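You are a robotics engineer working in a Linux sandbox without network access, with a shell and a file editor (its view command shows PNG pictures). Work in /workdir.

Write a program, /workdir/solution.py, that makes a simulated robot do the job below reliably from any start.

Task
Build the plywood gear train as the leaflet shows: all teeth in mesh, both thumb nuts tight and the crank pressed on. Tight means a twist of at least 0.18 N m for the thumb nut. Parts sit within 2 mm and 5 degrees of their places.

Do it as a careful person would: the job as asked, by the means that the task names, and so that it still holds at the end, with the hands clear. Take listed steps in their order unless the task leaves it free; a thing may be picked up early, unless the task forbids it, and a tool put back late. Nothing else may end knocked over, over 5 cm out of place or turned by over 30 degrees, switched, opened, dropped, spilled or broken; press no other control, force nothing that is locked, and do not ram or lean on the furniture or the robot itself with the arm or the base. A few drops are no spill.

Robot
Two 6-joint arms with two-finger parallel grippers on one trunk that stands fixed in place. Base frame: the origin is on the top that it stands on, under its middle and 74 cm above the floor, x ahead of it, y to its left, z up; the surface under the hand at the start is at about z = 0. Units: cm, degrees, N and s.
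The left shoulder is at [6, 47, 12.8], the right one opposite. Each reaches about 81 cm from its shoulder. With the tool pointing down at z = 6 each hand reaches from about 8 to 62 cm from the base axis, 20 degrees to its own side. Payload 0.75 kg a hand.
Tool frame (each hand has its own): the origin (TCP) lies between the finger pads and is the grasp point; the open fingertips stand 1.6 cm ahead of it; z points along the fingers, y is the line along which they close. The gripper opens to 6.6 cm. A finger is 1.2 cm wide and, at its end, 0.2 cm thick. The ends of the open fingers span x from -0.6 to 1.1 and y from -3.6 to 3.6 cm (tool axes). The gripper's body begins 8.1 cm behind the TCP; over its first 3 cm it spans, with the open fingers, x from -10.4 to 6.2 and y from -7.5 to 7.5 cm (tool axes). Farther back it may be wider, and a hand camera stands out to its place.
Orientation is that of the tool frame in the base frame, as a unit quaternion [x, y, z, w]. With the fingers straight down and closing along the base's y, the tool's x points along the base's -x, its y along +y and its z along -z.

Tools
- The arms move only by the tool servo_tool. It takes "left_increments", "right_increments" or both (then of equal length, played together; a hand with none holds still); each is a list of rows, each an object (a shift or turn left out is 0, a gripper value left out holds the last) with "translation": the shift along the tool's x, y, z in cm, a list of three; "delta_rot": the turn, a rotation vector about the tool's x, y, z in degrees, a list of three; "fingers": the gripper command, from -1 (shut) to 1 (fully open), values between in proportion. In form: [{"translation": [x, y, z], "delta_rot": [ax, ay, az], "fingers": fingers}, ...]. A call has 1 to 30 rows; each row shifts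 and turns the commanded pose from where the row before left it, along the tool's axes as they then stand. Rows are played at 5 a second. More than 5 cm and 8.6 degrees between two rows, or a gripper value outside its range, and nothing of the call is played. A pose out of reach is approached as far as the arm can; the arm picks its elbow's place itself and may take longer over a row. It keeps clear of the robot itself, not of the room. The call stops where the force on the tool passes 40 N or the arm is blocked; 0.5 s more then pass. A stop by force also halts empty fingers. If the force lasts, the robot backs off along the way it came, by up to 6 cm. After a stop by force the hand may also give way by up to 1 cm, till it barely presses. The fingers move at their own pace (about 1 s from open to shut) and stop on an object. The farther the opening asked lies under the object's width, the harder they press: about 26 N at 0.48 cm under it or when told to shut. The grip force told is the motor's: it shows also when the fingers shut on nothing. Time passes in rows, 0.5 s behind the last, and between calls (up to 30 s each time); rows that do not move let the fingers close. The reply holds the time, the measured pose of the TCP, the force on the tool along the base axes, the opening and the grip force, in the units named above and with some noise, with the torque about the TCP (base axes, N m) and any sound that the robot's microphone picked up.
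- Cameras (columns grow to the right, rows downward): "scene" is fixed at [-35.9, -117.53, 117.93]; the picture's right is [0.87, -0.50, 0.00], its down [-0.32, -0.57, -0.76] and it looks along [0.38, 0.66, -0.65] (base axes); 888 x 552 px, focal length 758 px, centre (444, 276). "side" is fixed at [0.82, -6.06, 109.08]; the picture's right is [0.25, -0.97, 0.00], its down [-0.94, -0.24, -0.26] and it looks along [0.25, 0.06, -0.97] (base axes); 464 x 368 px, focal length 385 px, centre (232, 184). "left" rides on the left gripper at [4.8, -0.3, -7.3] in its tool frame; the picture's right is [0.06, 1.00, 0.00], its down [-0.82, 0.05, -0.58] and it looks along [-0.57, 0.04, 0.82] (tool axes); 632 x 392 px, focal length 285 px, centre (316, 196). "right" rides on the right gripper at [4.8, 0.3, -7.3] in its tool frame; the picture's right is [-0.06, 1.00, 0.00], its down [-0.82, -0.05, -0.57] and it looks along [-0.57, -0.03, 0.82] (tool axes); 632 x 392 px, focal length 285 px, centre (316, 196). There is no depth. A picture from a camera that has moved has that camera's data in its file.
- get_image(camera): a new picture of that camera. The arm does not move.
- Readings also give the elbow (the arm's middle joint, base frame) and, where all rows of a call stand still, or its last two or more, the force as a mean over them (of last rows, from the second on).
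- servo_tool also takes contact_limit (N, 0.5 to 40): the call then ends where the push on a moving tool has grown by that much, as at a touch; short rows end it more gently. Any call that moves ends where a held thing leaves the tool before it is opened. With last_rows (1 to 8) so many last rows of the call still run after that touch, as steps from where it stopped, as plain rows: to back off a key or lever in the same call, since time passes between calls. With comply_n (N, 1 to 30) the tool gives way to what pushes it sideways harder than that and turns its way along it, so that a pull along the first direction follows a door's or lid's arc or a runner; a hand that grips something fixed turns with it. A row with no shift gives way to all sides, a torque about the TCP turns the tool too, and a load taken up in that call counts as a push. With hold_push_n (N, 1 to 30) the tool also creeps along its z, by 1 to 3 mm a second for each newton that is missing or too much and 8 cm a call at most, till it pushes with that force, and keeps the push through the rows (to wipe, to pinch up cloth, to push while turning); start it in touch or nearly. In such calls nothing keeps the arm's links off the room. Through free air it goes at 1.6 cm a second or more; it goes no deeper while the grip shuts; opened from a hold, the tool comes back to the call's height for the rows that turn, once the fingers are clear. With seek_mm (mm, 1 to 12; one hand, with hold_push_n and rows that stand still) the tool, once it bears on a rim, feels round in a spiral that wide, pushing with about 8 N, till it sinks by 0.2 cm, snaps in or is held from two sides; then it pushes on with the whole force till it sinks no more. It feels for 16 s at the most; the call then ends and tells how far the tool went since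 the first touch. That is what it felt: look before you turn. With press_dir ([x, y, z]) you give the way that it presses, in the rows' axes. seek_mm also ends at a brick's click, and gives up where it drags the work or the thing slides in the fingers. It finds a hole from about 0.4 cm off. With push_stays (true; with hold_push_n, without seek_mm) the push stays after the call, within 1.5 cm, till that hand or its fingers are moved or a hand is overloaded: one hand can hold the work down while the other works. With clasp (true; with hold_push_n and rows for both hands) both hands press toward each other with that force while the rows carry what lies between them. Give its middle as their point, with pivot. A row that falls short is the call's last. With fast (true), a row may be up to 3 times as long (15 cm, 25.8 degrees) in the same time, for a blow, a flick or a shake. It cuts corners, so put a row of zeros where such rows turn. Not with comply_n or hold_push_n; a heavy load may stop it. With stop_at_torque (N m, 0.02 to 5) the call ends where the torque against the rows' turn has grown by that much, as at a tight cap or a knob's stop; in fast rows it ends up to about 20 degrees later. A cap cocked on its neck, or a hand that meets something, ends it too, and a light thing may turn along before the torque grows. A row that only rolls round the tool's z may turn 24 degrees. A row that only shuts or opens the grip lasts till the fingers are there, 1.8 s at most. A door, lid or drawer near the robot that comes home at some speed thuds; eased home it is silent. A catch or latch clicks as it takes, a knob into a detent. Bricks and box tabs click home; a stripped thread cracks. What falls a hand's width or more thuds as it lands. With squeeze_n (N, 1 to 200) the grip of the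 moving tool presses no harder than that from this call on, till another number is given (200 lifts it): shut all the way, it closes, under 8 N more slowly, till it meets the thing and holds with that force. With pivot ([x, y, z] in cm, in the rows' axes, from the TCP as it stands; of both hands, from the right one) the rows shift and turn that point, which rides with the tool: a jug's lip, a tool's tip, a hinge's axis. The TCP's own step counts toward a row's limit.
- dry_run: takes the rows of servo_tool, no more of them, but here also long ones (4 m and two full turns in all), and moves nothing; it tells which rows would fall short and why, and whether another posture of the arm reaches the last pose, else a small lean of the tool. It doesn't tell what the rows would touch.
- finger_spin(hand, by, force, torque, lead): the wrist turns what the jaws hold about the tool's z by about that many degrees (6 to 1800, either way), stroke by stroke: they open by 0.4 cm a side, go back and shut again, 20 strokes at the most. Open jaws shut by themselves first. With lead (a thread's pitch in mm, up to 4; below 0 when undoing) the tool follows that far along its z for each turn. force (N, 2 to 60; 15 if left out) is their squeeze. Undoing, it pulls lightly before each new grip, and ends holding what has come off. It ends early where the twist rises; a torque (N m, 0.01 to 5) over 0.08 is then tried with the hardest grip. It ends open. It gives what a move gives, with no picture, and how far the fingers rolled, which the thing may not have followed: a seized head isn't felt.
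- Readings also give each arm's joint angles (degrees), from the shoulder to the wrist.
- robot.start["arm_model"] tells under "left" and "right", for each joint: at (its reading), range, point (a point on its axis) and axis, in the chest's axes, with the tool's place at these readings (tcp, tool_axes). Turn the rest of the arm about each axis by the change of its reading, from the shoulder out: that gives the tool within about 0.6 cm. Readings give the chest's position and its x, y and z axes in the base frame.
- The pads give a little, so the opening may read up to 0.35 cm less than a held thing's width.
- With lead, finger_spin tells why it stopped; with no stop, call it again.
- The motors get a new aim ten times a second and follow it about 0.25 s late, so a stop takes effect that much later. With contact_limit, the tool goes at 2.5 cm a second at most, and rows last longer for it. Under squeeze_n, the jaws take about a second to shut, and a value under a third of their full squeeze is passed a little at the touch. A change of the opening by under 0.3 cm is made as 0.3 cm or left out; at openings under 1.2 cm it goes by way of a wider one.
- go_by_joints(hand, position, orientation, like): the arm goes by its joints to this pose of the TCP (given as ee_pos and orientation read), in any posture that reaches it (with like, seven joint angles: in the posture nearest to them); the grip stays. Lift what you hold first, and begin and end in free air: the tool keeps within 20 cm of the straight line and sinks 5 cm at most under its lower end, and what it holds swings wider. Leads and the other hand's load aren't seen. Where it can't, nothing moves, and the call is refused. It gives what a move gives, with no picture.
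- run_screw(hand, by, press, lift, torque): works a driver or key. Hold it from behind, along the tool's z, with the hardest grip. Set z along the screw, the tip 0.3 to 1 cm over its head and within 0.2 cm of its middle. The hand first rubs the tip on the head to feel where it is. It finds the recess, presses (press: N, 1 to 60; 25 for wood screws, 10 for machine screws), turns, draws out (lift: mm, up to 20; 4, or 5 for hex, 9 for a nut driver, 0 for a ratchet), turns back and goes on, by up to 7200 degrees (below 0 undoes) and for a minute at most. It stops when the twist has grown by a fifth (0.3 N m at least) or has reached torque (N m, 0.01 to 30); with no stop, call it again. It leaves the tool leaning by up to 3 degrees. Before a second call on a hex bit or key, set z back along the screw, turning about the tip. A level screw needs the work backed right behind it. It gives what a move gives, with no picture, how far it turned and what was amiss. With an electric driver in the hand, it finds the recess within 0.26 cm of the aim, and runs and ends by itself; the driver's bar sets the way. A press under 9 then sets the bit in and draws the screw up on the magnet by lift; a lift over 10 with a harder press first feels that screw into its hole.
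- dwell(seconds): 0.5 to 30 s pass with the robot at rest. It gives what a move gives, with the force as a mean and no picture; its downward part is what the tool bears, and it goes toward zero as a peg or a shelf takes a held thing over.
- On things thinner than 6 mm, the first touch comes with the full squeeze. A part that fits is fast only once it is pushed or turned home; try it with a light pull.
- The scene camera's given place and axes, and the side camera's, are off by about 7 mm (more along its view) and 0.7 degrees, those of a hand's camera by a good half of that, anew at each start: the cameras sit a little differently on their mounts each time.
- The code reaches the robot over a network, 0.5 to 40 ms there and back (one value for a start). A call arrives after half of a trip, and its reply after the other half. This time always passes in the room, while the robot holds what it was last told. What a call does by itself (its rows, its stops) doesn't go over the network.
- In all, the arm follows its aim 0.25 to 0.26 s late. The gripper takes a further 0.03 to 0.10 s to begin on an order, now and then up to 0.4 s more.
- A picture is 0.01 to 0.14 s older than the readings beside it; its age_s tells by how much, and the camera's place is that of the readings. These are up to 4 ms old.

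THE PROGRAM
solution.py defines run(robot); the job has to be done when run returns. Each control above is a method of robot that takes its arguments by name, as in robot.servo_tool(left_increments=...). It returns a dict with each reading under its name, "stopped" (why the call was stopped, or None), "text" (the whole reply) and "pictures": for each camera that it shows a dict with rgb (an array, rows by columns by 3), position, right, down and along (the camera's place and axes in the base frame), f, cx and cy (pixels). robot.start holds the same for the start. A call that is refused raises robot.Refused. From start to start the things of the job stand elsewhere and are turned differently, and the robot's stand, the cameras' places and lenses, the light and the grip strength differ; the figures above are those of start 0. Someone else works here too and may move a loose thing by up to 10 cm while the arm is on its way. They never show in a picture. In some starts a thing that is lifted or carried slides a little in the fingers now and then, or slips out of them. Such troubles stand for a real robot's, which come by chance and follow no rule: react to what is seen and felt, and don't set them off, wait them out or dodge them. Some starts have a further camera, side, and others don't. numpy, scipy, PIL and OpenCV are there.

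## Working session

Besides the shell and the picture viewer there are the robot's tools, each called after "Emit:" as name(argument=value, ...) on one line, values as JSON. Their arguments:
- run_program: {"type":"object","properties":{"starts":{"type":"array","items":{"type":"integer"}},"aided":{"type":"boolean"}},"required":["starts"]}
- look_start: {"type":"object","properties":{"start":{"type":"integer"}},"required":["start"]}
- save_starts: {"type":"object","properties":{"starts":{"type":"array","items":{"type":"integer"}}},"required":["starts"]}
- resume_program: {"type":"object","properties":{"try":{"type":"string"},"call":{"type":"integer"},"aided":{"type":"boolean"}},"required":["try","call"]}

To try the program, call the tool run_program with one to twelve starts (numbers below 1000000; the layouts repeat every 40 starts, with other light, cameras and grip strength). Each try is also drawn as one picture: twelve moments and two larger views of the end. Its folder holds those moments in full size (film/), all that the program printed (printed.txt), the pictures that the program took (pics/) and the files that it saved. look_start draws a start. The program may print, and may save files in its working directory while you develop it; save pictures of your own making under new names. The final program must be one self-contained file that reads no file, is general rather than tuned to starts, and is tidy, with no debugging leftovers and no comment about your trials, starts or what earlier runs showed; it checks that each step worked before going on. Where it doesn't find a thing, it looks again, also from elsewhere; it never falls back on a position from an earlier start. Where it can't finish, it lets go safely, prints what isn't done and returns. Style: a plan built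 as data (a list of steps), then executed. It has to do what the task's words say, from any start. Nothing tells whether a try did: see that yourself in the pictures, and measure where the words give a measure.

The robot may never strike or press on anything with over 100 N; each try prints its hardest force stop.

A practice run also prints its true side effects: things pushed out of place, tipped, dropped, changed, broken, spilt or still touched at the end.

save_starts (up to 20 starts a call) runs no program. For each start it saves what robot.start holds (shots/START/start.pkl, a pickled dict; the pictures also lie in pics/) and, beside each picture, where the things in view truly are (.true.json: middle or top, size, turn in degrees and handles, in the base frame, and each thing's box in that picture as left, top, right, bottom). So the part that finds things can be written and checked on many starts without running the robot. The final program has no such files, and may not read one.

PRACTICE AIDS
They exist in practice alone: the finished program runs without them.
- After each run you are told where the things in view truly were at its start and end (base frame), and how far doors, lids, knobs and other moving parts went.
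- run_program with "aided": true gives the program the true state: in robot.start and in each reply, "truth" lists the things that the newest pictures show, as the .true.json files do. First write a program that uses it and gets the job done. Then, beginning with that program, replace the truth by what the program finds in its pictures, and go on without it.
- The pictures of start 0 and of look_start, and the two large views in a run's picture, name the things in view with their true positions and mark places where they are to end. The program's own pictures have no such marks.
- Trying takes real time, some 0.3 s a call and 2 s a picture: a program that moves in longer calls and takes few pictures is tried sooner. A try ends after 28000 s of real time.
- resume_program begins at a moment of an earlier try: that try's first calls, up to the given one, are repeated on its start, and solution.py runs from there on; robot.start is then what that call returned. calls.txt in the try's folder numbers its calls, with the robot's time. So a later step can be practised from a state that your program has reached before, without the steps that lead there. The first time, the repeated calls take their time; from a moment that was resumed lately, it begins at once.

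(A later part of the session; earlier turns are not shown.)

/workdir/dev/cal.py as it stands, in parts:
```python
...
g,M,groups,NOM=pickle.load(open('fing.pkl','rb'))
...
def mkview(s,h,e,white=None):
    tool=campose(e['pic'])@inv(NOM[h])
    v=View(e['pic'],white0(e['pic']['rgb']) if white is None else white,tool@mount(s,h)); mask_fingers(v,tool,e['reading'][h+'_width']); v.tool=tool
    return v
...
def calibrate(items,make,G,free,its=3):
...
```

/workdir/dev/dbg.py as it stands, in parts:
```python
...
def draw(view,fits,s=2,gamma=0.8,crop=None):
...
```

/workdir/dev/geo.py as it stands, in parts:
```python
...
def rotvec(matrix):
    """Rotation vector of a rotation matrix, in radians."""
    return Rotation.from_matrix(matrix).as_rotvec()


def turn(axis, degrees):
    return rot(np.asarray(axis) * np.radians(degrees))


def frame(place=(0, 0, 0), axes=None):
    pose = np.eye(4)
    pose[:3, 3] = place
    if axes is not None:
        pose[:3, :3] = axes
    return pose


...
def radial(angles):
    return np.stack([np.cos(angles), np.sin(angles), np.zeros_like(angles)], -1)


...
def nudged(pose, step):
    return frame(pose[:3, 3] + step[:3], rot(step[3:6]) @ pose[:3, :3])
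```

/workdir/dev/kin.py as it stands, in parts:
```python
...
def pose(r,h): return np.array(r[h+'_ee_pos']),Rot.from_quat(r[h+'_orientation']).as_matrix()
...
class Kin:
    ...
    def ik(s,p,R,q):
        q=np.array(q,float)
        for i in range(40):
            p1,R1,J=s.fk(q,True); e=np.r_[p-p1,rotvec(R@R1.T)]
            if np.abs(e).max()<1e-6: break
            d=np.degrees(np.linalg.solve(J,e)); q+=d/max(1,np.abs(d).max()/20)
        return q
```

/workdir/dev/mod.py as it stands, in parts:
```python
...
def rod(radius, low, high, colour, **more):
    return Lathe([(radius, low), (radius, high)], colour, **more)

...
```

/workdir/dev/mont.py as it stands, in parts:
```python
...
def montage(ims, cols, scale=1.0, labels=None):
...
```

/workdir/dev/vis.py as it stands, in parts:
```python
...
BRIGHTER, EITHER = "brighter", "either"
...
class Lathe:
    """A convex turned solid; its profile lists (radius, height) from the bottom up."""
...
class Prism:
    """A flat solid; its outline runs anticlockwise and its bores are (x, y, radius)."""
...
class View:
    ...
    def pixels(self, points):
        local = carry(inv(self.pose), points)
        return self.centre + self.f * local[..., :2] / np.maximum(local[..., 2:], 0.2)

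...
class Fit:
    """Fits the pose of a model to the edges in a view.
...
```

```bash
cd /workdir/dev
cat > c3.py <<'E'
from dbg import *
import kin
out=pickle.load(open('c1.pkl','rb'))
for s,h in ((0,'left'),(2,'right')):
    D=pickle.load(open(f'/workdir/runs/006_start{s}/log.pkl','rb')); L=[e for e in D['log'] if e['hand']==h]
    K,rows=out[s,h]; S=[(r,e) for r,e in zip(rows,L) if r['tag'] in('step','fingers')]
    q0=S[0][0]['qc']
    for r,e in S:
        p,R=kin.pose(e['reading'],h); qr=K.ik(p,R,r['q'])
        print(r['tag'][:4],'cmd',r['qc']-q0,'read',qr-q0,'lag',r['qc']-qr,'pic-read',(r['q']-qr) if 'plate' in r else '',(r['tool'][:3,3]-p) if 'plate' in r else '')
E
python3 c3.py
```

```text
step cmd [0. 0. 0. 0. 0. 0.] read [-0.01 -0.45  0.01 -0.51 -0.23  0.17] lag [ 0.01  0.45 -0.01  0.51  0.23 -0.17] pic-read [ 0.05  0.01 -0.06 -0.02  0.05  0.07] [-0.03 -0.02  0.02]
step cmd [ 0.2   0.25 -0.3   0.4   0.4   0.4 ] read [-0.01 -0.19  0.06 -0.15  0.55  0.26] lag [ 0.21  0.44 -0.36  0.55 -0.15  0.14] pic-read  
step cmd [ 0.4  0.5 -0.6  0.8  0.8  0.8] read [ 0.16  0.2  -0.2   0.19  1.02  0.84] lag [ 0.24  0.3  -0.4   0.61 -0.22 -0.04] pic-read [ 0.04  0.01 -0.04  0.01  0.01  0.03] [-0.03 -0.03  0.01]
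step cmd [ 0.6   0.75 -0.9   1.2   1.2   1.2 ] read [ 0.46  0.42 -0.36  0.31  1.14  1.11] lag [ 0.14  0.33 -0.54  0.89  0.06  0.09] pic-read  
step cmd [ 0.8  1.  -1.2  1.6  1.6  1.6] read [ 0.63  0.53 -0.52  1.09  1.41  1.59] lag [ 0.17  0.47 -0.68  0.51  0.19  0.01] pic-read [ 0.07 -0.   -0.06 -0.05  0.09  0.14] [-0.04 -0.01  0.03]
step cmd [ 0.6   0.75 -0.9   1.2   1.2   1.2 ] read [ 0.67  0.5  -0.51  0.75  1.41  1.72] lag [-0.07  0.25 -0.39  0.45 -0.21 -0.52] pic-read  
step cmd [ 0.4  0.5 -0.6  0.8  0.8  0.8] read [ 0.64  0.54 -0.56  0.64  0.43  1.33] lag [-0.24 -0.04 -0.04  0.16  0.37 -0.53] pic-read [ 0.07  0.03 -0.07 -0.08  0.08  0.13] [-0.03 -0.02  0.01]
step cmd [ 0.2   0.25 -0.3   0.4   0.4   0.4 ] read [ 0.67  0.61 -0.61 -0.03  0.54  1.16] lag [-0.47 -0.36  0.31  0.43 -0.14 -0.76] pic-read  
step cmd [-0. -0.  0.  0. -0. -0.] read [ 0.49  0.56 -0.55 -0.21  0.42  0.52] lag [-0.49 -0.56  0.55  0.21 -0.42 -0.52] pic-read [ 0.01  0.01 -0.04  0.02  0.03 -0.08] [-0.01 -0.02  0.01]
step cmd [-0.2  -0.25  0.3  -0.4  -0.4  -0.4 ] read [ 0.32  0.49 -0.05 -0.78 -0.13  0.39] lag [-0.52 -0.74  0.35  0.38 -0.27 -0.79] pic-read  
step cmd [-0.4 -0.5  0.6 -0.8 -0.8 -0.8] read [-0.05  0.39  0.4  -0.77 -0.6  -0.47] lag [-0.35 -0.89  0.2  -0.03 -0.2  -0.33] pic-read [ 0.05  0.02 -0.03  0.03 -0.02  0.08] [-0.04 -0.04 -0.  ]
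step cmd [-0.6  -0.75  0.9  -1.2  -1.2  -1.2 ] read [-0.1  -0.1   0.94 -1.5  -1.11 -0.56] lag [-0.5  -0.65 -0.04  0.3  -0.09 -0.64] pic-read  
step cmd [-0.8 -1.   1.2 -1.6 -1.6 -1.6] read [-0.45 -0.56  1.41 -1.81 -1.76 -1.2 ] lag [-0.35 -0.44 -0.21  0.21  0.16 -0.4 ] pic-read [ 0.08  0.11 -0.17 -0.02  0.14  0.09] [-0.04 -0.06 -0.  ]
step cmd [-1.   -1.25  1.5  -2.   -2.   -2.  ] read [-0.45 -0.48  1.32 -2.31 -1.77 -1.17] lag [-0.55 -0.77  0.18  0.31 -0.23 -0.83] pic-read  
step cmd [-1.2 -1.5  1.8 -2.4 -2.4 -2.4] read [-1.01 -0.66  1.74 -2.24 -2.33 -2.23] lag [-0.19 -0.84  0.06 -0.16 -0.07 -0.17] pic-read [ 0.08  0.09 -0.21 -0.08  0.2   0.13] [-0.03 -0.05  0.04]
step cmd [-1.   -1.25  1.5  -2.   -2.   -2.  ] read [-0.99 -0.66  1.69 -2.38 -2.03 -1.81] lag [-0.01 -0.59 -0.19  0.38  0.03 -0.19] pic-read  
step cmd [-0.8 -1.   1.2 -1.6 -1.6 -1.6] read [-0.96 -0.76  1.76 -1.76 -1.6  -1.47] lag [ 0.16 -0.24 -0.56  0.16  0.   -0.13] pic-read [ 0.05  0.05 -0.07 -0.06  0.03  0.04] [-0.02 -0.03 -0.01]
step cmd [-0.6  -0.75  0.9  -1.2  -1.2  -1.2 ] read [-0.65 -0.66  1.6  -1.57 -1.25 -1.18] lag [ 0.05 -0.09 -0.7   0.37  0.05 -0.02] pic-read  
step cmd [-0.4 -0.5  0.6 -0.8 -0.8 -0.8] read [-0.66 -0.68  1.45 -1.02 -0.79 -0.86] lag [ 0.26  0.18 -0.85  0.22 -0.01  0.06] pic-read [ 0.12  0.01 -0.06 -0.1   0.02  0.15] [-0.05 -0.05  0.02]
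step cmd [-0.2  -0.25  0.3  -0.4  -0.4  -0.4 ] read [-0.38 -0.73  0.94 -0.74 -0.35 -0.22] lag [ 0.18  0.48 -0.64  0.34 -0.05 -0.18] pic-read  
step cmd [-0. -0.  0.  0.  0. -0.] read [-0.25 -0.68  0.97 -0.42 -0.39 -0.13] lag [ 0.25  0.68 -0.97  0.42  0.39  0.13] pic-read [ 0.11  0.08 -0.17 -0.15  0.12  0.19] [-0.03 -0.05  0.03]
step cmd [ 0.2   0.25 -0.3   0.4   0.4   0.4 ] read [-0.07 -0.12  0.42 -0.06  0.19  0.04] lag [ 0.27  0.37 -0.72  0.46  0.21  0.36] pic-read  
step cmd [ 0.4  0.5 -0.6  0.8  0.8  0.8] read [ 0.19  0.33 -0.11  0.17  0.8   0.99] lag [ 0.21  0.17 -0.49  0.63 -0.   -0.19] pic-read [ 0.05  0.04 -0.1   0.05  0.08 -0.  ] [-0.05 -0.04  0.02]
step cmd [ 0.4  0.5 -0.6  0.8  0.8  0.8] read [ 0.19  0.37 -0.25  0.34  0.9   0.94] lag [ 0.21  0.13 -0.35  0.46 -0.1  -0.14] pic-read  
fing cmd [-2.59  2.13 -9.83  2.99 16.8  -3.7 ] read [-2.15  1.78 -9.24  2.64 16.85 -2.9 ] lag [-0.44  0.35 -0.59  0.35 -0.04 -0.8 ] pic-read [ 0.07 -0.01  0.04  0.   -0.05 -0.02] [-0.05 -0.03 -0.01]
fing cmd [-2.59  2.13 -9.83  2.99 16.8  -3.7 ] read [-2.11  1.73 -9.16  2.69 16.33 -2.87] lag [-0.48  0.4  -0.67  0.31  0.47 -0.83] pic-read [ 0.01  0.05 -0.08 -0.03  0.01 -0.08] [ 0.02 -0.02  0.  ]
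fing cmd [-2.59  2.13 -9.83  2.99 16.8  -3.7 ] read [-2.09  1.75 -9.17  2.6  16.4  -2.84] lag [-0.5   0.38 -0.66  0.4   0.4  -0.86] pic-read [-0.03  0.02 -0.05  0.04 -0.01 -0.11] [ 0.02 -0.02  0.01]
fing cmd [-2.59  2.13 -9.83  2.99 16.8  -3.7 ] read [-2.18  1.79 -9.25  2.66 16.69 -2.94] lag [-0.41  0.34 -0.58  0.34  0.11 -0.76] pic-read [ 0.09 -0.    0.02 -0.05 -0.09  0.01] [-0.04 -0.05 -0.01]
fing cmd [-2.59  2.13 -9.83  2.99 16.8  -3.7 ] read [-2.19  1.78 -9.24  2.58 16.6  -2.94] lag [-0.4   0.35 -0.6   0.41  0.21 -0.76] pic-read [ 0.1  -0.    0.   -0.07 -0.04  0.02] [-0.05 -0.04  0.  ]
step cmd [0. 0. 0. 0. 0. 0.] read [-0.09 -0.44  0.14 -0.25  0.36 -0.31] lag [ 0.09  0.44 -0.14  0.25 -0.36  0.31] pic-read [ 0.03  0.04 -0.07  0.04  0.01 -0.1 ] [-0.02  0.04  0.  ]
step cmd [ 0.2   0.25 -0.3   0.4   0.4   0.4 ] read [-0.06 -0.5   0.35  0.06  0.41 -0.1 ] lag [ 0.26  0.75 -0.65  0.34 -0.01  0.5 ] pic-read  
step cmd [ 0.4  0.5 -0.6  0.8  0.8  0.8] read [ 0.29 -0.16  0.22  0.27  0.88  0.71] lag [ 0.11  0.66 -0.82  0.53 -0.08  0.09] pic-read [ 0.04  0.07 -0.14  0.04  0.09  0.09] [-0.03  0.05  0.01]
step cmd [ 0.6   0.75 -0.9   1.2   1.2   1.2 ] read [ 0.45 -0.08  0.15  0.58  0.9   0.89] lag [ 0.15  0.83 -1.05  0.62  0.3   0.31] pic-read  
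step cmd [ 0.8  1.  -1.2  1.6  1.6  1.6] read [ 0.59  0.48 -0.62  1.11  1.54  1.39] lag [ 0.21  0.52 -0.58  0.49  0.06  0.21] pic-read [ 0.01  0.09 -0.07  0.09  0.09 -0.05] [-0.03  0.02 -0.04]
step cmd [ 0.6   0.75 -0.9   1.2   1.2   1.2 ] read [ 0.58  0.47 -0.6   1.14  1.21  1.17] lag [ 0.02  0.28 -0.3   0.06 -0.01  0.03] pic-read  
step cmd [ 0.4  0.5 -0.6  0.8  0.8  0.8] read [ 0.6   0.5  -0.64  0.81  1.2   1.01] lag [-0.2  -0.    0.04 -0.01 -0.4  -0.21] pic-read [-0.01  0.08 -0.19  0.06  0.15 -0.07] [0.01 0.03 0.03]
step cmd [ 0.2   0.25 -0.3   0.4   0.4   0.4 ] read [ 0.45  0.47 -0.61  0.54  0.69  0.53] lag [-0.25 -0.22  0.31 -0.14 -0.29 -0.13] pic-read  
step cmd [-0.  0. -0. -0.  0. -0.] read [ 0.27  0.5  -0.5   0.14  0.45  0.47] lag [-0.27 -0.5   0.5  -0.14 -0.45 -0.47] pic-read [ 0.02  0.13 -0.12  0.08 -0.01 -0.05] [-0.02  0.07 -0.04]
step cmd [-0.2  -0.25  0.3  -0.4  -0.4  -0.4 ] read [ 0.03  0.49 -0.06 -0.28 -0.05 -0.41] lag [-0.23 -0.74  0.36 -0.12 -0.35  0.01] pic-read  
step cmd [-0.4 -0.5  0.6 -0.8 -0.8 -0.8] read [-0.27  0.22  0.17 -0.55 -0.52 -0.62] lag [-0.13 -0.72  0.43 -0.25 -0.28 -0.18] pic-read [ 0.06  0.12 -0.17 -0.07  0.21 -0.03] [-0.02  0.02 -0.01]
step cmd [-0.6  -0.75  0.9  -1.2  -1.2  -1.2 ] read [-0.42  0.06  0.42 -0.97 -1.   -1.3 ] lag [-0.18 -0.81  0.48 -0.23 -0.2   0.1 ] pic-read  
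step cmd [-0.8 -1.   1.2 -1.6 -1.6 -1.6] read [-0.49 -0.09  0.64 -1.54 -1.34 -1.2 ] lag [-0.31 -0.91  0.56 -0.06 -0.26 -0.4 ] pic-read [ 0.03  0.1  -0.11 -0.01  0.12 -0.03] [-0.02  0.02 -0.03]
step cmd [-1.   -1.25  1.5  -2.   -2.   -2.  ] read [-0.68 -0.45  1.18 -1.97 -1.92 -1.79] lag [-0.32 -0.8   0.32 -0.03 -0.08 -0.21] pic-read  
step cmd [-1.2 -1.5  1.8 -2.4 -2.4 -2.4] read [-0.83 -0.49  1.23 -2.37 -1.9  -1.94] lag [-0.37 -1.01  0.57 -0.03 -0.5  -0.46] pic-read [ 0.07  0.09 -0.13  0.04  0.16  0.08] [-0.06  0.03 -0.02]
step cmd [-1.   -1.25  1.5  -2.   -2.   -2.  ] read [-0.87 -0.5   1.21 -2.28 -1.79 -2.01] lag [-0.13 -0.75  0.29  0.28 -0.21  0.01] pic-read  
step cmd [-0.8 -1.   1.2 -1.6 -1.6 -1.6] read [-0.83 -0.52  1.27 -1.95 -1.78 -1.9 ] lag [ 0.03 -0.48 -0.07  0.35  0.18  0.3 ] pic-read [ 0.05  0.05 -0.11  0.03  0.13  0.06] [-0.04  0.03  0.01]
step cmd [-0.6  -0.75  0.9  -1.2  -1.2  -1.2 ] read [-0.63 -0.52  1.21 -1.63 -1.26 -1.31] lag [ 0.03 -0.23 -0.31  0.43  0.06  0.11] pic-read  
step cmd [-0.4 -0.5  0.6 -0.8 -0.8 -0.8] read [-0.38 -0.55  1.24 -1.29 -0.79 -0.76] lag [-0.02  0.05 -0.64  0.49 -0.01 -0.04] pic-read [ 0.06  0.1  -0.11  0.13  0.12  0.03] [-0.07  0.05 -0.03]
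step cmd [-0.2  -0.25  0.3  -0.4  -0.4  -0.4 ] read [-0.32 -0.48  1.07 -0.81 -0.34 -0.74] lag [ 0.12  0.23 -0.77  0.41 -0.06  0.34] pic-read  
step cmd [ 0.  0. -0.  0.  0.  0.] read [-0.05 -0.42  0.61 -0.37  0.11 -0.11] lag [ 0.05  0.42 -0.61  0.37 -0.11  0.11] pic-read [ 0.07  0.11 -0.2  -0.02  0.17 -0.02] [-0.03  0.05  0.  ]
step cmd [ 0.2   0.25 -0.3   0.4   0.4   0.4 ] read [ 0.26 -0.4   0.61 -0.11  0.15  0.54] lag [-0.06  0.65 -0.91  0.51  0.25 -0.14] pic-read  
step cmd [ 0.4  0.5 -0.6  0.8  0.8  0.8] read [ 0.28  0.23 -0.19  0.45  0.91  0.54] lag [ 0.12  0.27 -0.41  0.35 -0.11  0.26] pic-read [ 0.04  0.04 -0.03  0.03  0.05  0.04] [-0.04  0.01 -0.02]
step cmd [ 0.4  0.5 -0.6  0.8  0.8  0.8] read [ 0.35  0.22 -0.25  0.35  0.89  0.74] lag [ 0.05  0.28 -0.35  0.45 -0.09  0.06] pic-read  
fing cmd [-2.59  2.12 -9.82  3.   16.8  -3.7 ] read [-2.26  1.79 -9.54  2.51 16.8  -3.48] lag [-0.33  0.33 -0.28  0.48  0.   -0.22] pic-read [-0.01  0.05 -0.08  0.11  0.09  0.05] [-0.02  0.02 -0.  ]
fing cmd [-2.59  2.12 -9.82  3.   16.8  -3.7 ] read [-2.26  1.79 -9.54  2.51 16.8  -3.48] lag [-0.33  0.33 -0.28  0.48  0.   -0.22] pic-read [-0.02  0.08 -0.14  0.11  0.11  0.05] [-0.01  0.03  0.01]
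fing cmd [-2.59  2.12 -9.82  3.   16.8  -3.7 ] read [-2.27  1.82 -9.61  2.51 16.84 -3.38] lag [-0.32  0.3  -0.22  0.48 -0.04 -0.32] pic-read [-0.01  0.04 -0.06  0.11  0.05 -0.05] [-0.02  0.02 -0.  ]
fing cmd [-2.59  2.12 -9.82  3.   16.8  -3.7 ] read [-2.27  1.87 -9.69  2.51 16.86 -3.38] lag [-0.32  0.25 -0.14  0.48 -0.07 -0.32] pic-read [-0.02 -0.   -0.    0.11 -0.01 -0.06] [-0.02  0.01  0.  ]
fing cmd [-2.59  2.12 -9.82  3.   16.8  -3.7 ] read [-2.35  1.84 -9.63  2.69 16.7  -3.47] lag [-0.24  0.29 -0.19  0.31  0.1  -0.23] pic-read [ 0.05  0.01 -0.   -0.06  0.03  0.02] [-0.02  0.   -0.01]
```

```bash
cd /workdir/dev; cat >> mod.py <<'E'

GG=dict(m=0.4,add=0.4,ded=0.5,w0=0.29,w1=0.275,w2=0.10,v0=0.29,v1=0.275,v2=0.10,t=0.6,T=1.8,bore=0.42,hub=1.0,hh=3.0,sr=0.6,st=0.45,sc=0.25,sh=4.3,ph=0.0)
def teeth(n,g,w,phase=0):
    r=n*0.2; prof=[(r-g['ded'],w[0]),(r,w[1]),(r+g['add'],w[2])]
    one=[(a,-b) for a,b in prof]+prof[::-1]
    return [(turn(Z,phase+360*k/n)@[a,b,0])[:2] for k in range(n) for a,b in one]
def gear_body(name,g):
    w=(g['w0'],g['w1'],g['w2']); v=(g['v0'],g['v1'],g['v2'])
    n={'yellow':20,'green':20,'red':18,'blue':14}[name]
    wheel=Prism(teeth(n,g,w),(0,g['t']),name,'burnt',crease=name,spacing=0.3)
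    if n==20: return [wheel,Prism(teeth(10,g,v,g['ph']),(g['t'],g['T']),BRIGHTER,'burnt',crease=name,bores=[(0,0,g['bore'])],spacing=0.2)]
    if n==18: return [wheel,rod(g['hub'],g['t'],g['T'],EITHER,bore=g['bore'],top=BRIGHTER)]
    return [wheel,rod(g['hub'],g['t'],g['hh'],EITHER),Lathe([(g['sr'],g['hh']),(g['sr'],g['sh']-g['sc']),(g['st'],g['sh'])],'wood')]
SG=dict(r=1.0,h=2.2,bore=0.42)
def tube_body(colour,g): return [rod(g['r'],0,g['h'],colour,bore=g['bore'],top=BRIGHTER)]
NG=dict(r=1.4,h=1.3,bore=0.3,z0=0.)
def nut_body(g): return [Prism(g['r']*radial(np.radians(np.arange(0,360,30)))[:,:2],(g['z0'],g['h']),'yellow','yellow',crease=BRIGHTER,bores=[(0,0,g['bore'])],spacing=0.17)]
BG=dict(L=12.4,W=1.2,t=0.6,c=1.0,b1=0.34,b2=0.44,ring=0.85,yy=5.5,yg=-0.5,yr=-6.1,ys=11.2)
def bridge_body(g):
    c=g['c']; out=[np.array([sx*(g['W']-c),sy*(g['L']-c)])+c*radial(np.radians(a0+a))[:2] for sx,sy,a0 in((1,1,0),(-1,1,90),(-1,-1,180),(1,-1,270)) for a in np.linspace(0,90,5)]
    holes=[(0,g['ys'],g['b1']),(0,-g['ys'],g['b1'])]+[(0,g[k],g['b2']) for k in('yy','yg','yr')]
    return [Prism(out,(0,g['t']),'bridge','burnt',crease='bridge',bores=holes,spacing=0.3)]+[rod(g['ring'],g['t'],g['t']+.005,col,pose=frame((0,g[k],0))) for k,col in(('yy','yellow'),('yg','green'),('yr','red'))]
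CG=dict(r=1.2,h=1.2,bore=0.6,L=2.7,W=0.8,t=0.6,n=0.42,nz=1.1,k=0.75,kz=1.65,kt=2.75,ke=0.55,H=3.0)
def crank_body(g):
    arm=[(0.9,g['W']),(0.9,-g['W'])]+[(g['L']+g['W']*np.cos(a),g['W']*np.sin(a)) for a in np.radians(np.linspace(-90,90,7))]
    at=frame((g['L'],0,0))
    return [rod(g['r'],0,g['h'],'orange',bore=g['bore']),Prism(arm,(0,g['t']),'burnt','burnt',spacing=0.15),Lathe([(g['n'],g['nz']),(g['k'],g['kz']),(g['k'],g['kt']),(g['ke'],g['H'])],'wood',pose=at),rod(g['n'],g['t'],g['nz'],'wood',pose=at)]
E
cat > cal2.py <<'E'
from cal import *
import json,glob,sys
def v5(n,h):
    c=json.load(open(f'/workdir/runs/005_start0/pics/{n:03d}_{h}.json')); c['rgb']=cv2.imread(f'/workdir/runs/005_start0/pics/{n:03d}_{h}.png')[:,:,::-1]
    v=mkview(0,h,dict(pic=c,reading={h+'_width':6.59}))
    e={'right':[-.17,.1,.08,-.68,-1.16,.87],'left':[-.23,0,-.16,.34,-1,-.86]}[h]
    v.pose=nudged(v.tool,np.r_[e[:3],np.radians(e[3:])])@inv(v.tool)@v.pose
    return v
ims=[]
def go(make,G,free,pics,pose,spin=[0],its=4,size=150,tilt=1.):
    items=[]
    for n,h in pics:
        v=v5(n,h); P=pose(n) if callable(pose) else pose
        f=max((Fit(v,[(make(G),np.eye(4),False)],P@frame(axes=turn(Z,a)),np.array([1,1,.3,tilt,tilt,8.]),reaches=(14,8,5,3)) for a in spin),key=lambda f:f.count)
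        print(n,round(f.support,2),f.count,f.pose[:3,3],np.degrees(rotvec(f.pose[:3,:3])))
        items.append([v,f,np.r_[1,1,10,3e3,3e3,1]*.1])
    calibrate(items,make,G,free,its)
    for v,f,_ in items[:2]: ims.append(cv2.resize(draw(v,[f],3,crop=(*v.pixels(f.pose[:3,3]+[0,0,.6]),size,size)),(450,450)))
L,R='left','right'
w=sys.argv[1]
if w=='a':
    go(lambda g:gear_body('green',g),dict(GG),['add','ded','w0','w1','w2','v0','v1','v2','t','T','bore','ph'],[(57,L),(60,L),(69,L),(71,L)],frame((38.7,23.9,0),turn(Z,99)),spin=[0,9,18,27],size=220)
    go(lambda g:gear_body('yellow',g),dict(GG),['ded','w0','w1','w2','v0','v1','v2','t','T','bore','ph'],[(80,L),(82,L),(32,R),(39,R)],frame((16.9,4.9,0),turn(Z,123)),spin=[0,9,18,27],size=220)
    go(lambda g:gear_body('blue',g),dict(GG),['ded','w0','w1','w2','t','hub','hh','sr','st','sc','sh'],[(63,L),(65,L),(37,R)],frame((23.8,39.9,0),turn(Z,75)),spin=[0,8,16])
    go(lambda g:gear_body('red',g),dict(GG),['ded','w0','w1','w2','hub','bore'],[(54,R)],frame((5,-28.8,0),turn(Z,130)),spin=[0,7,14],size=200)
    go(lambda g:tube_body('brown',g),dict(SG),['h','bore'],[(69,L),(71,L)],frame((28.4,27.4,0)),size=100)
    go(lambda g:tube_body('brown',g),dict(SG,h=1.1),['h','bore'],[(74,L),(77,L)],frame((28.4,14,0)),size=100)
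    go(lambda g:tube_body('black',g),dict(SG,h=4.1,bore=.35),['h','bore'],[(50,R),(44,R),(54,R)],frame((21.4,-11.8,0)),size=100)
else:
    go(nut_body,dict(NG),['h','bore'],[(29,R),(27,R),(17,R),(15,R)],lambda n:frame((35.1,-27.7,0),turn(Z,-39)) if n>20 else frame((54.5,-24.2,0),turn(Z,37)),spin=[0,15],size=110)
    go(bridge_body,dict(BG),['L','W','t','c','b1','b2','ring','yy','yg','yr'],[(46,R),(37,R),(44,R),(32,R),(60,L),(57,L)],frame((48.7,4.6,1.4),turn(Z,4)),size=200)
    Rc=turn(Z,-18)@turn(X,90)
    go(crank_body,dict(CG),[k for k in CG if k!='r'],[(13,R),(15,R),(17,R),(20,R),(22,R),(24,R)],frame(np.array([47.6,-31.4,1.0])-Rc@[1.15,0,1.5]+[0,0,.2],Rc),size=130,tilt=8)
cv2.imwrite('../tmp/m.png',montage(ims,4))
E
python3 cal2.py a | grep -v '^med.*XX' | awk '/^med/{l=$0;next} /^sd/{print l} {print}'
```

```text
57 0.8 186 [38.72 23.77 -0.31] [-0.6  -0.12 98.72]
60 0.79 228 [38.65 23.93 -0.15] [-0.43 -0.01 99.33]
69 0.85 292 [38.59 23.7  -0.25] [ 0.17  0.12 99.07]
71 0.7 220 [38.7  23.96 -0.06] [ -1.04  -0.16 134.76]
med 0.093 {'add': 0.332, 'ded': 0.493, 'w0': 0.356, 'w1': 0.22, 'w2': 0.165, 'v0': 0.298, 'v1': 0.281, 'v2': 0.094, 't': 0.582, 'T': 1.778, 'bore': 0.411, 'ph': -0.006}
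sd {'add': 0.021, 'ded': 0.014, 'w0': 0.104, 'w1': 0.097, 'w2': 0.107, 'v0': 0.01, 'v1': 0.011, 'v2': 0.019, 't': 0.015, 'T': 0.019, 'bore': 0.006, 'ph': 0.136}
80 0.88 146 [16.58  4.84 -0.06] [  0.42  -0.17 123.43]
82 0.81 237 [17.06  5.    0.  ] [ -0.8   -0.45 123.55]
32 0.82 184 [16.65  5.25 -0.1 ] [  0.02  -0.06 123.79]
39 0.84 174 [16.81  5.05 -0.17] [  0.04  -0.15 122.92]
med 0.201 {'ded': 0.447, 'w0': 0.573, 'w1': 0.02, 'w2': 0.436, 'v0': 0.31, 'v1': 0.289, 'v2': 0.115, 't': 0.587, 'T': 1.803, 'bore': 0.423, 'ph': 0.013}
sd {'ded': 0.012, 'w0': 0.103, 'w1': 0.114, 'w2': 0.126, 'v0': 0.011, 'v1': 0.009, 'v2': 0.012, 't': 0.032, 'T': 0.033, 'bore': 0.005, 'ph': 0.227}
63 0.73 64 [23.48 39.8  -0.2 ] [ -0.23  -0.06 100.23]
65 0.69 129 [23.65 39.49 -0.16] [-1.39 -0.05 74.34]
37 0.73 159 [23.01 39.7   0.19] [ -0.64   0.28 100.53]
med 0.12 {'ded': 0.431, 'w0': 0.289, 'w1': 0.301, 'w2': 0.109, 't': 0.599, 'hub': 1.008, 'hh': 3.061, 'sr': 0.613, 'st': 0.427, 'sc': 0.337, 'sh': 4.371}
sd {'ded': 0.073, 'w0': 0.312, 'w1': 0.32, 'w2': 0.316, 't': 0.03, 'hub': 0.014, 'hh': 0.046, 'sr': 0.009, 'st': 0.056, 'sc': 0.078, 'sh': 0.074}
54 0.71 87 [  4.55 -28.83  -0.19] [ -0.48   0.42 129.1 ]
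med 0.048 {'ded': 0.435, 'w0': 0.292, 'w1': 0.293, 'w2': 0.116, 'hub': 0.957, 'bore': 0.42}
sd {'ded': 0.062, 'w0': 0.332, 'w1': 0.332, 'w2': 0.331, 'hub': 0.02, 'bore': 0.008}
69 0.98 104 [28.28 27.17 -0.19] [-0.27  0.18 -0.  ]
71 0.95 107 [28.39 27.47 -0.21] [-0.11 -0.58  0.01]
med 0.065 {'h': 2.255, 'bore': 0.417}
sd {'h': 0.053, 'bore': 0.006}
74 0.91 82 [28.17 13.81 -0.12] [0.09 0.02 0.02]
77 0.95 94 [28.35 14.13 -0.07] [-0.09 -0.55  0.01]
med 0.071 {'h': 1.101, 'bore': 0.416}
sd {'h': 0.037, 'bore': 0.006}
50 0.94 122 [ 21.14 -11.59  -0.12] [-0.17 -0.22  0.01]
44 0.0 0 [ 21.4 -11.8   0. ] [0. 0. 0.]
54 0.94 129 [ 21.24 -11.96  -0.29] [-0.63 -0.02  0.01]Traceback (most recent call last):
  File "/workdir/dev/cal2.py", line 28, in <module>
    go(lambda g:tube_body('black',g),dict(SG,h=4.1,bore=.35),['h','bore'],[(50,R),(44,R),(54,R)],frame((21.4,-11.8,0)),size=100)
    ~~^^^^^^^^^^^^^^^^^^^^^^^^^^^^^^^^^^^^^^^^^^^^^^^^^^^^^^^^^^^^^^^^^^^^^^^^^^^^^^^^^^^^^^^^^^^^^^^^^^^^^^^^^^^^^^^^^^^^^^^^^^
  File "/workdir/dev/cal2.py", line 17, in go
    calibrate(items,make,G,free,its)
    ~~~~~~~~~^^^^^^^^^^^^^^^^^^^^^^^
  File "/workdir/dev/cal.py", line 31, in calibrate
    px,ac=f.debug[:2]; k=f.hits; m=(px+ac*f.misses[:,None])[k]; kinds=f.debug[3][k]
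          ^^^^^^^
AttributeError: 'Fit' object has no attribute 'debug'
```

View /workdir/tmp/m.png

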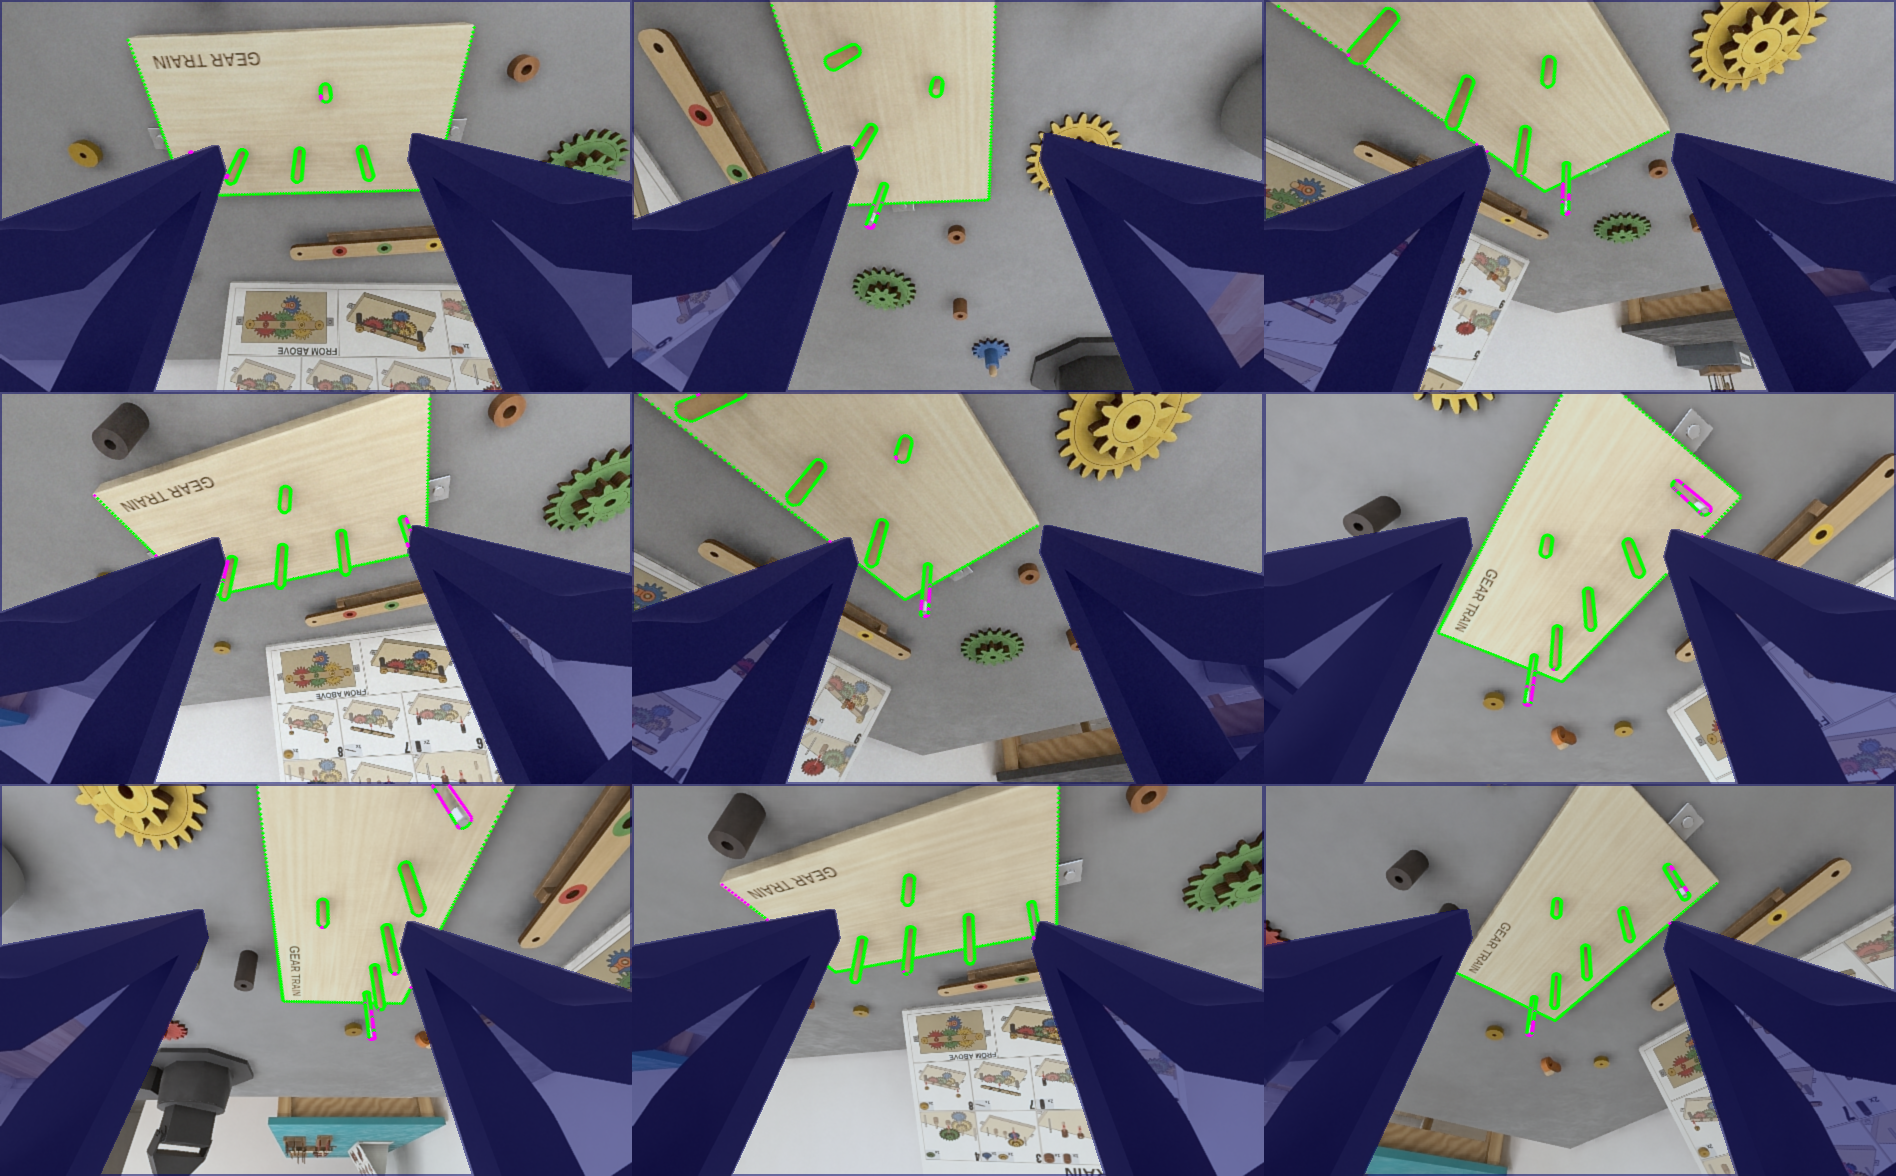

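```bash
cd /workdir; ls; ls dev; wc -l dev/*.py; ls runs
```

```text
dev
pics
runs
shots
solution.py
start0
tmp
a1.py
a2.py
a3.py
a4.py
b1.py
c1.pkl
c1.py
c2.py
c3.py
cal.py
cal2.py
dbg.py
fing.pkl
fing.py
geo.py
kin.py
mod.py
mont.py
vis.py
   20 dev/a1.py
   10 dev/a2.py
   16 dev/a3.py
   22 dev/a4.py
   31 dev/b1.py
   17 dev/c1.py
   16 dev/c2.py
   10 dev/c3.py
   62 dev/cal.py
   34 dev/cal2.py
   23 dev/dbg.py
   54 dev/fing.py
   65 dev/geo.py
   33 dev/kin.py
   49 dev/mod.py
   17 dev/mont.py
  268 dev/vis.py
  747 total
003_start1
004_start0
005_start0
006_start0
006_start2
006_start8
```

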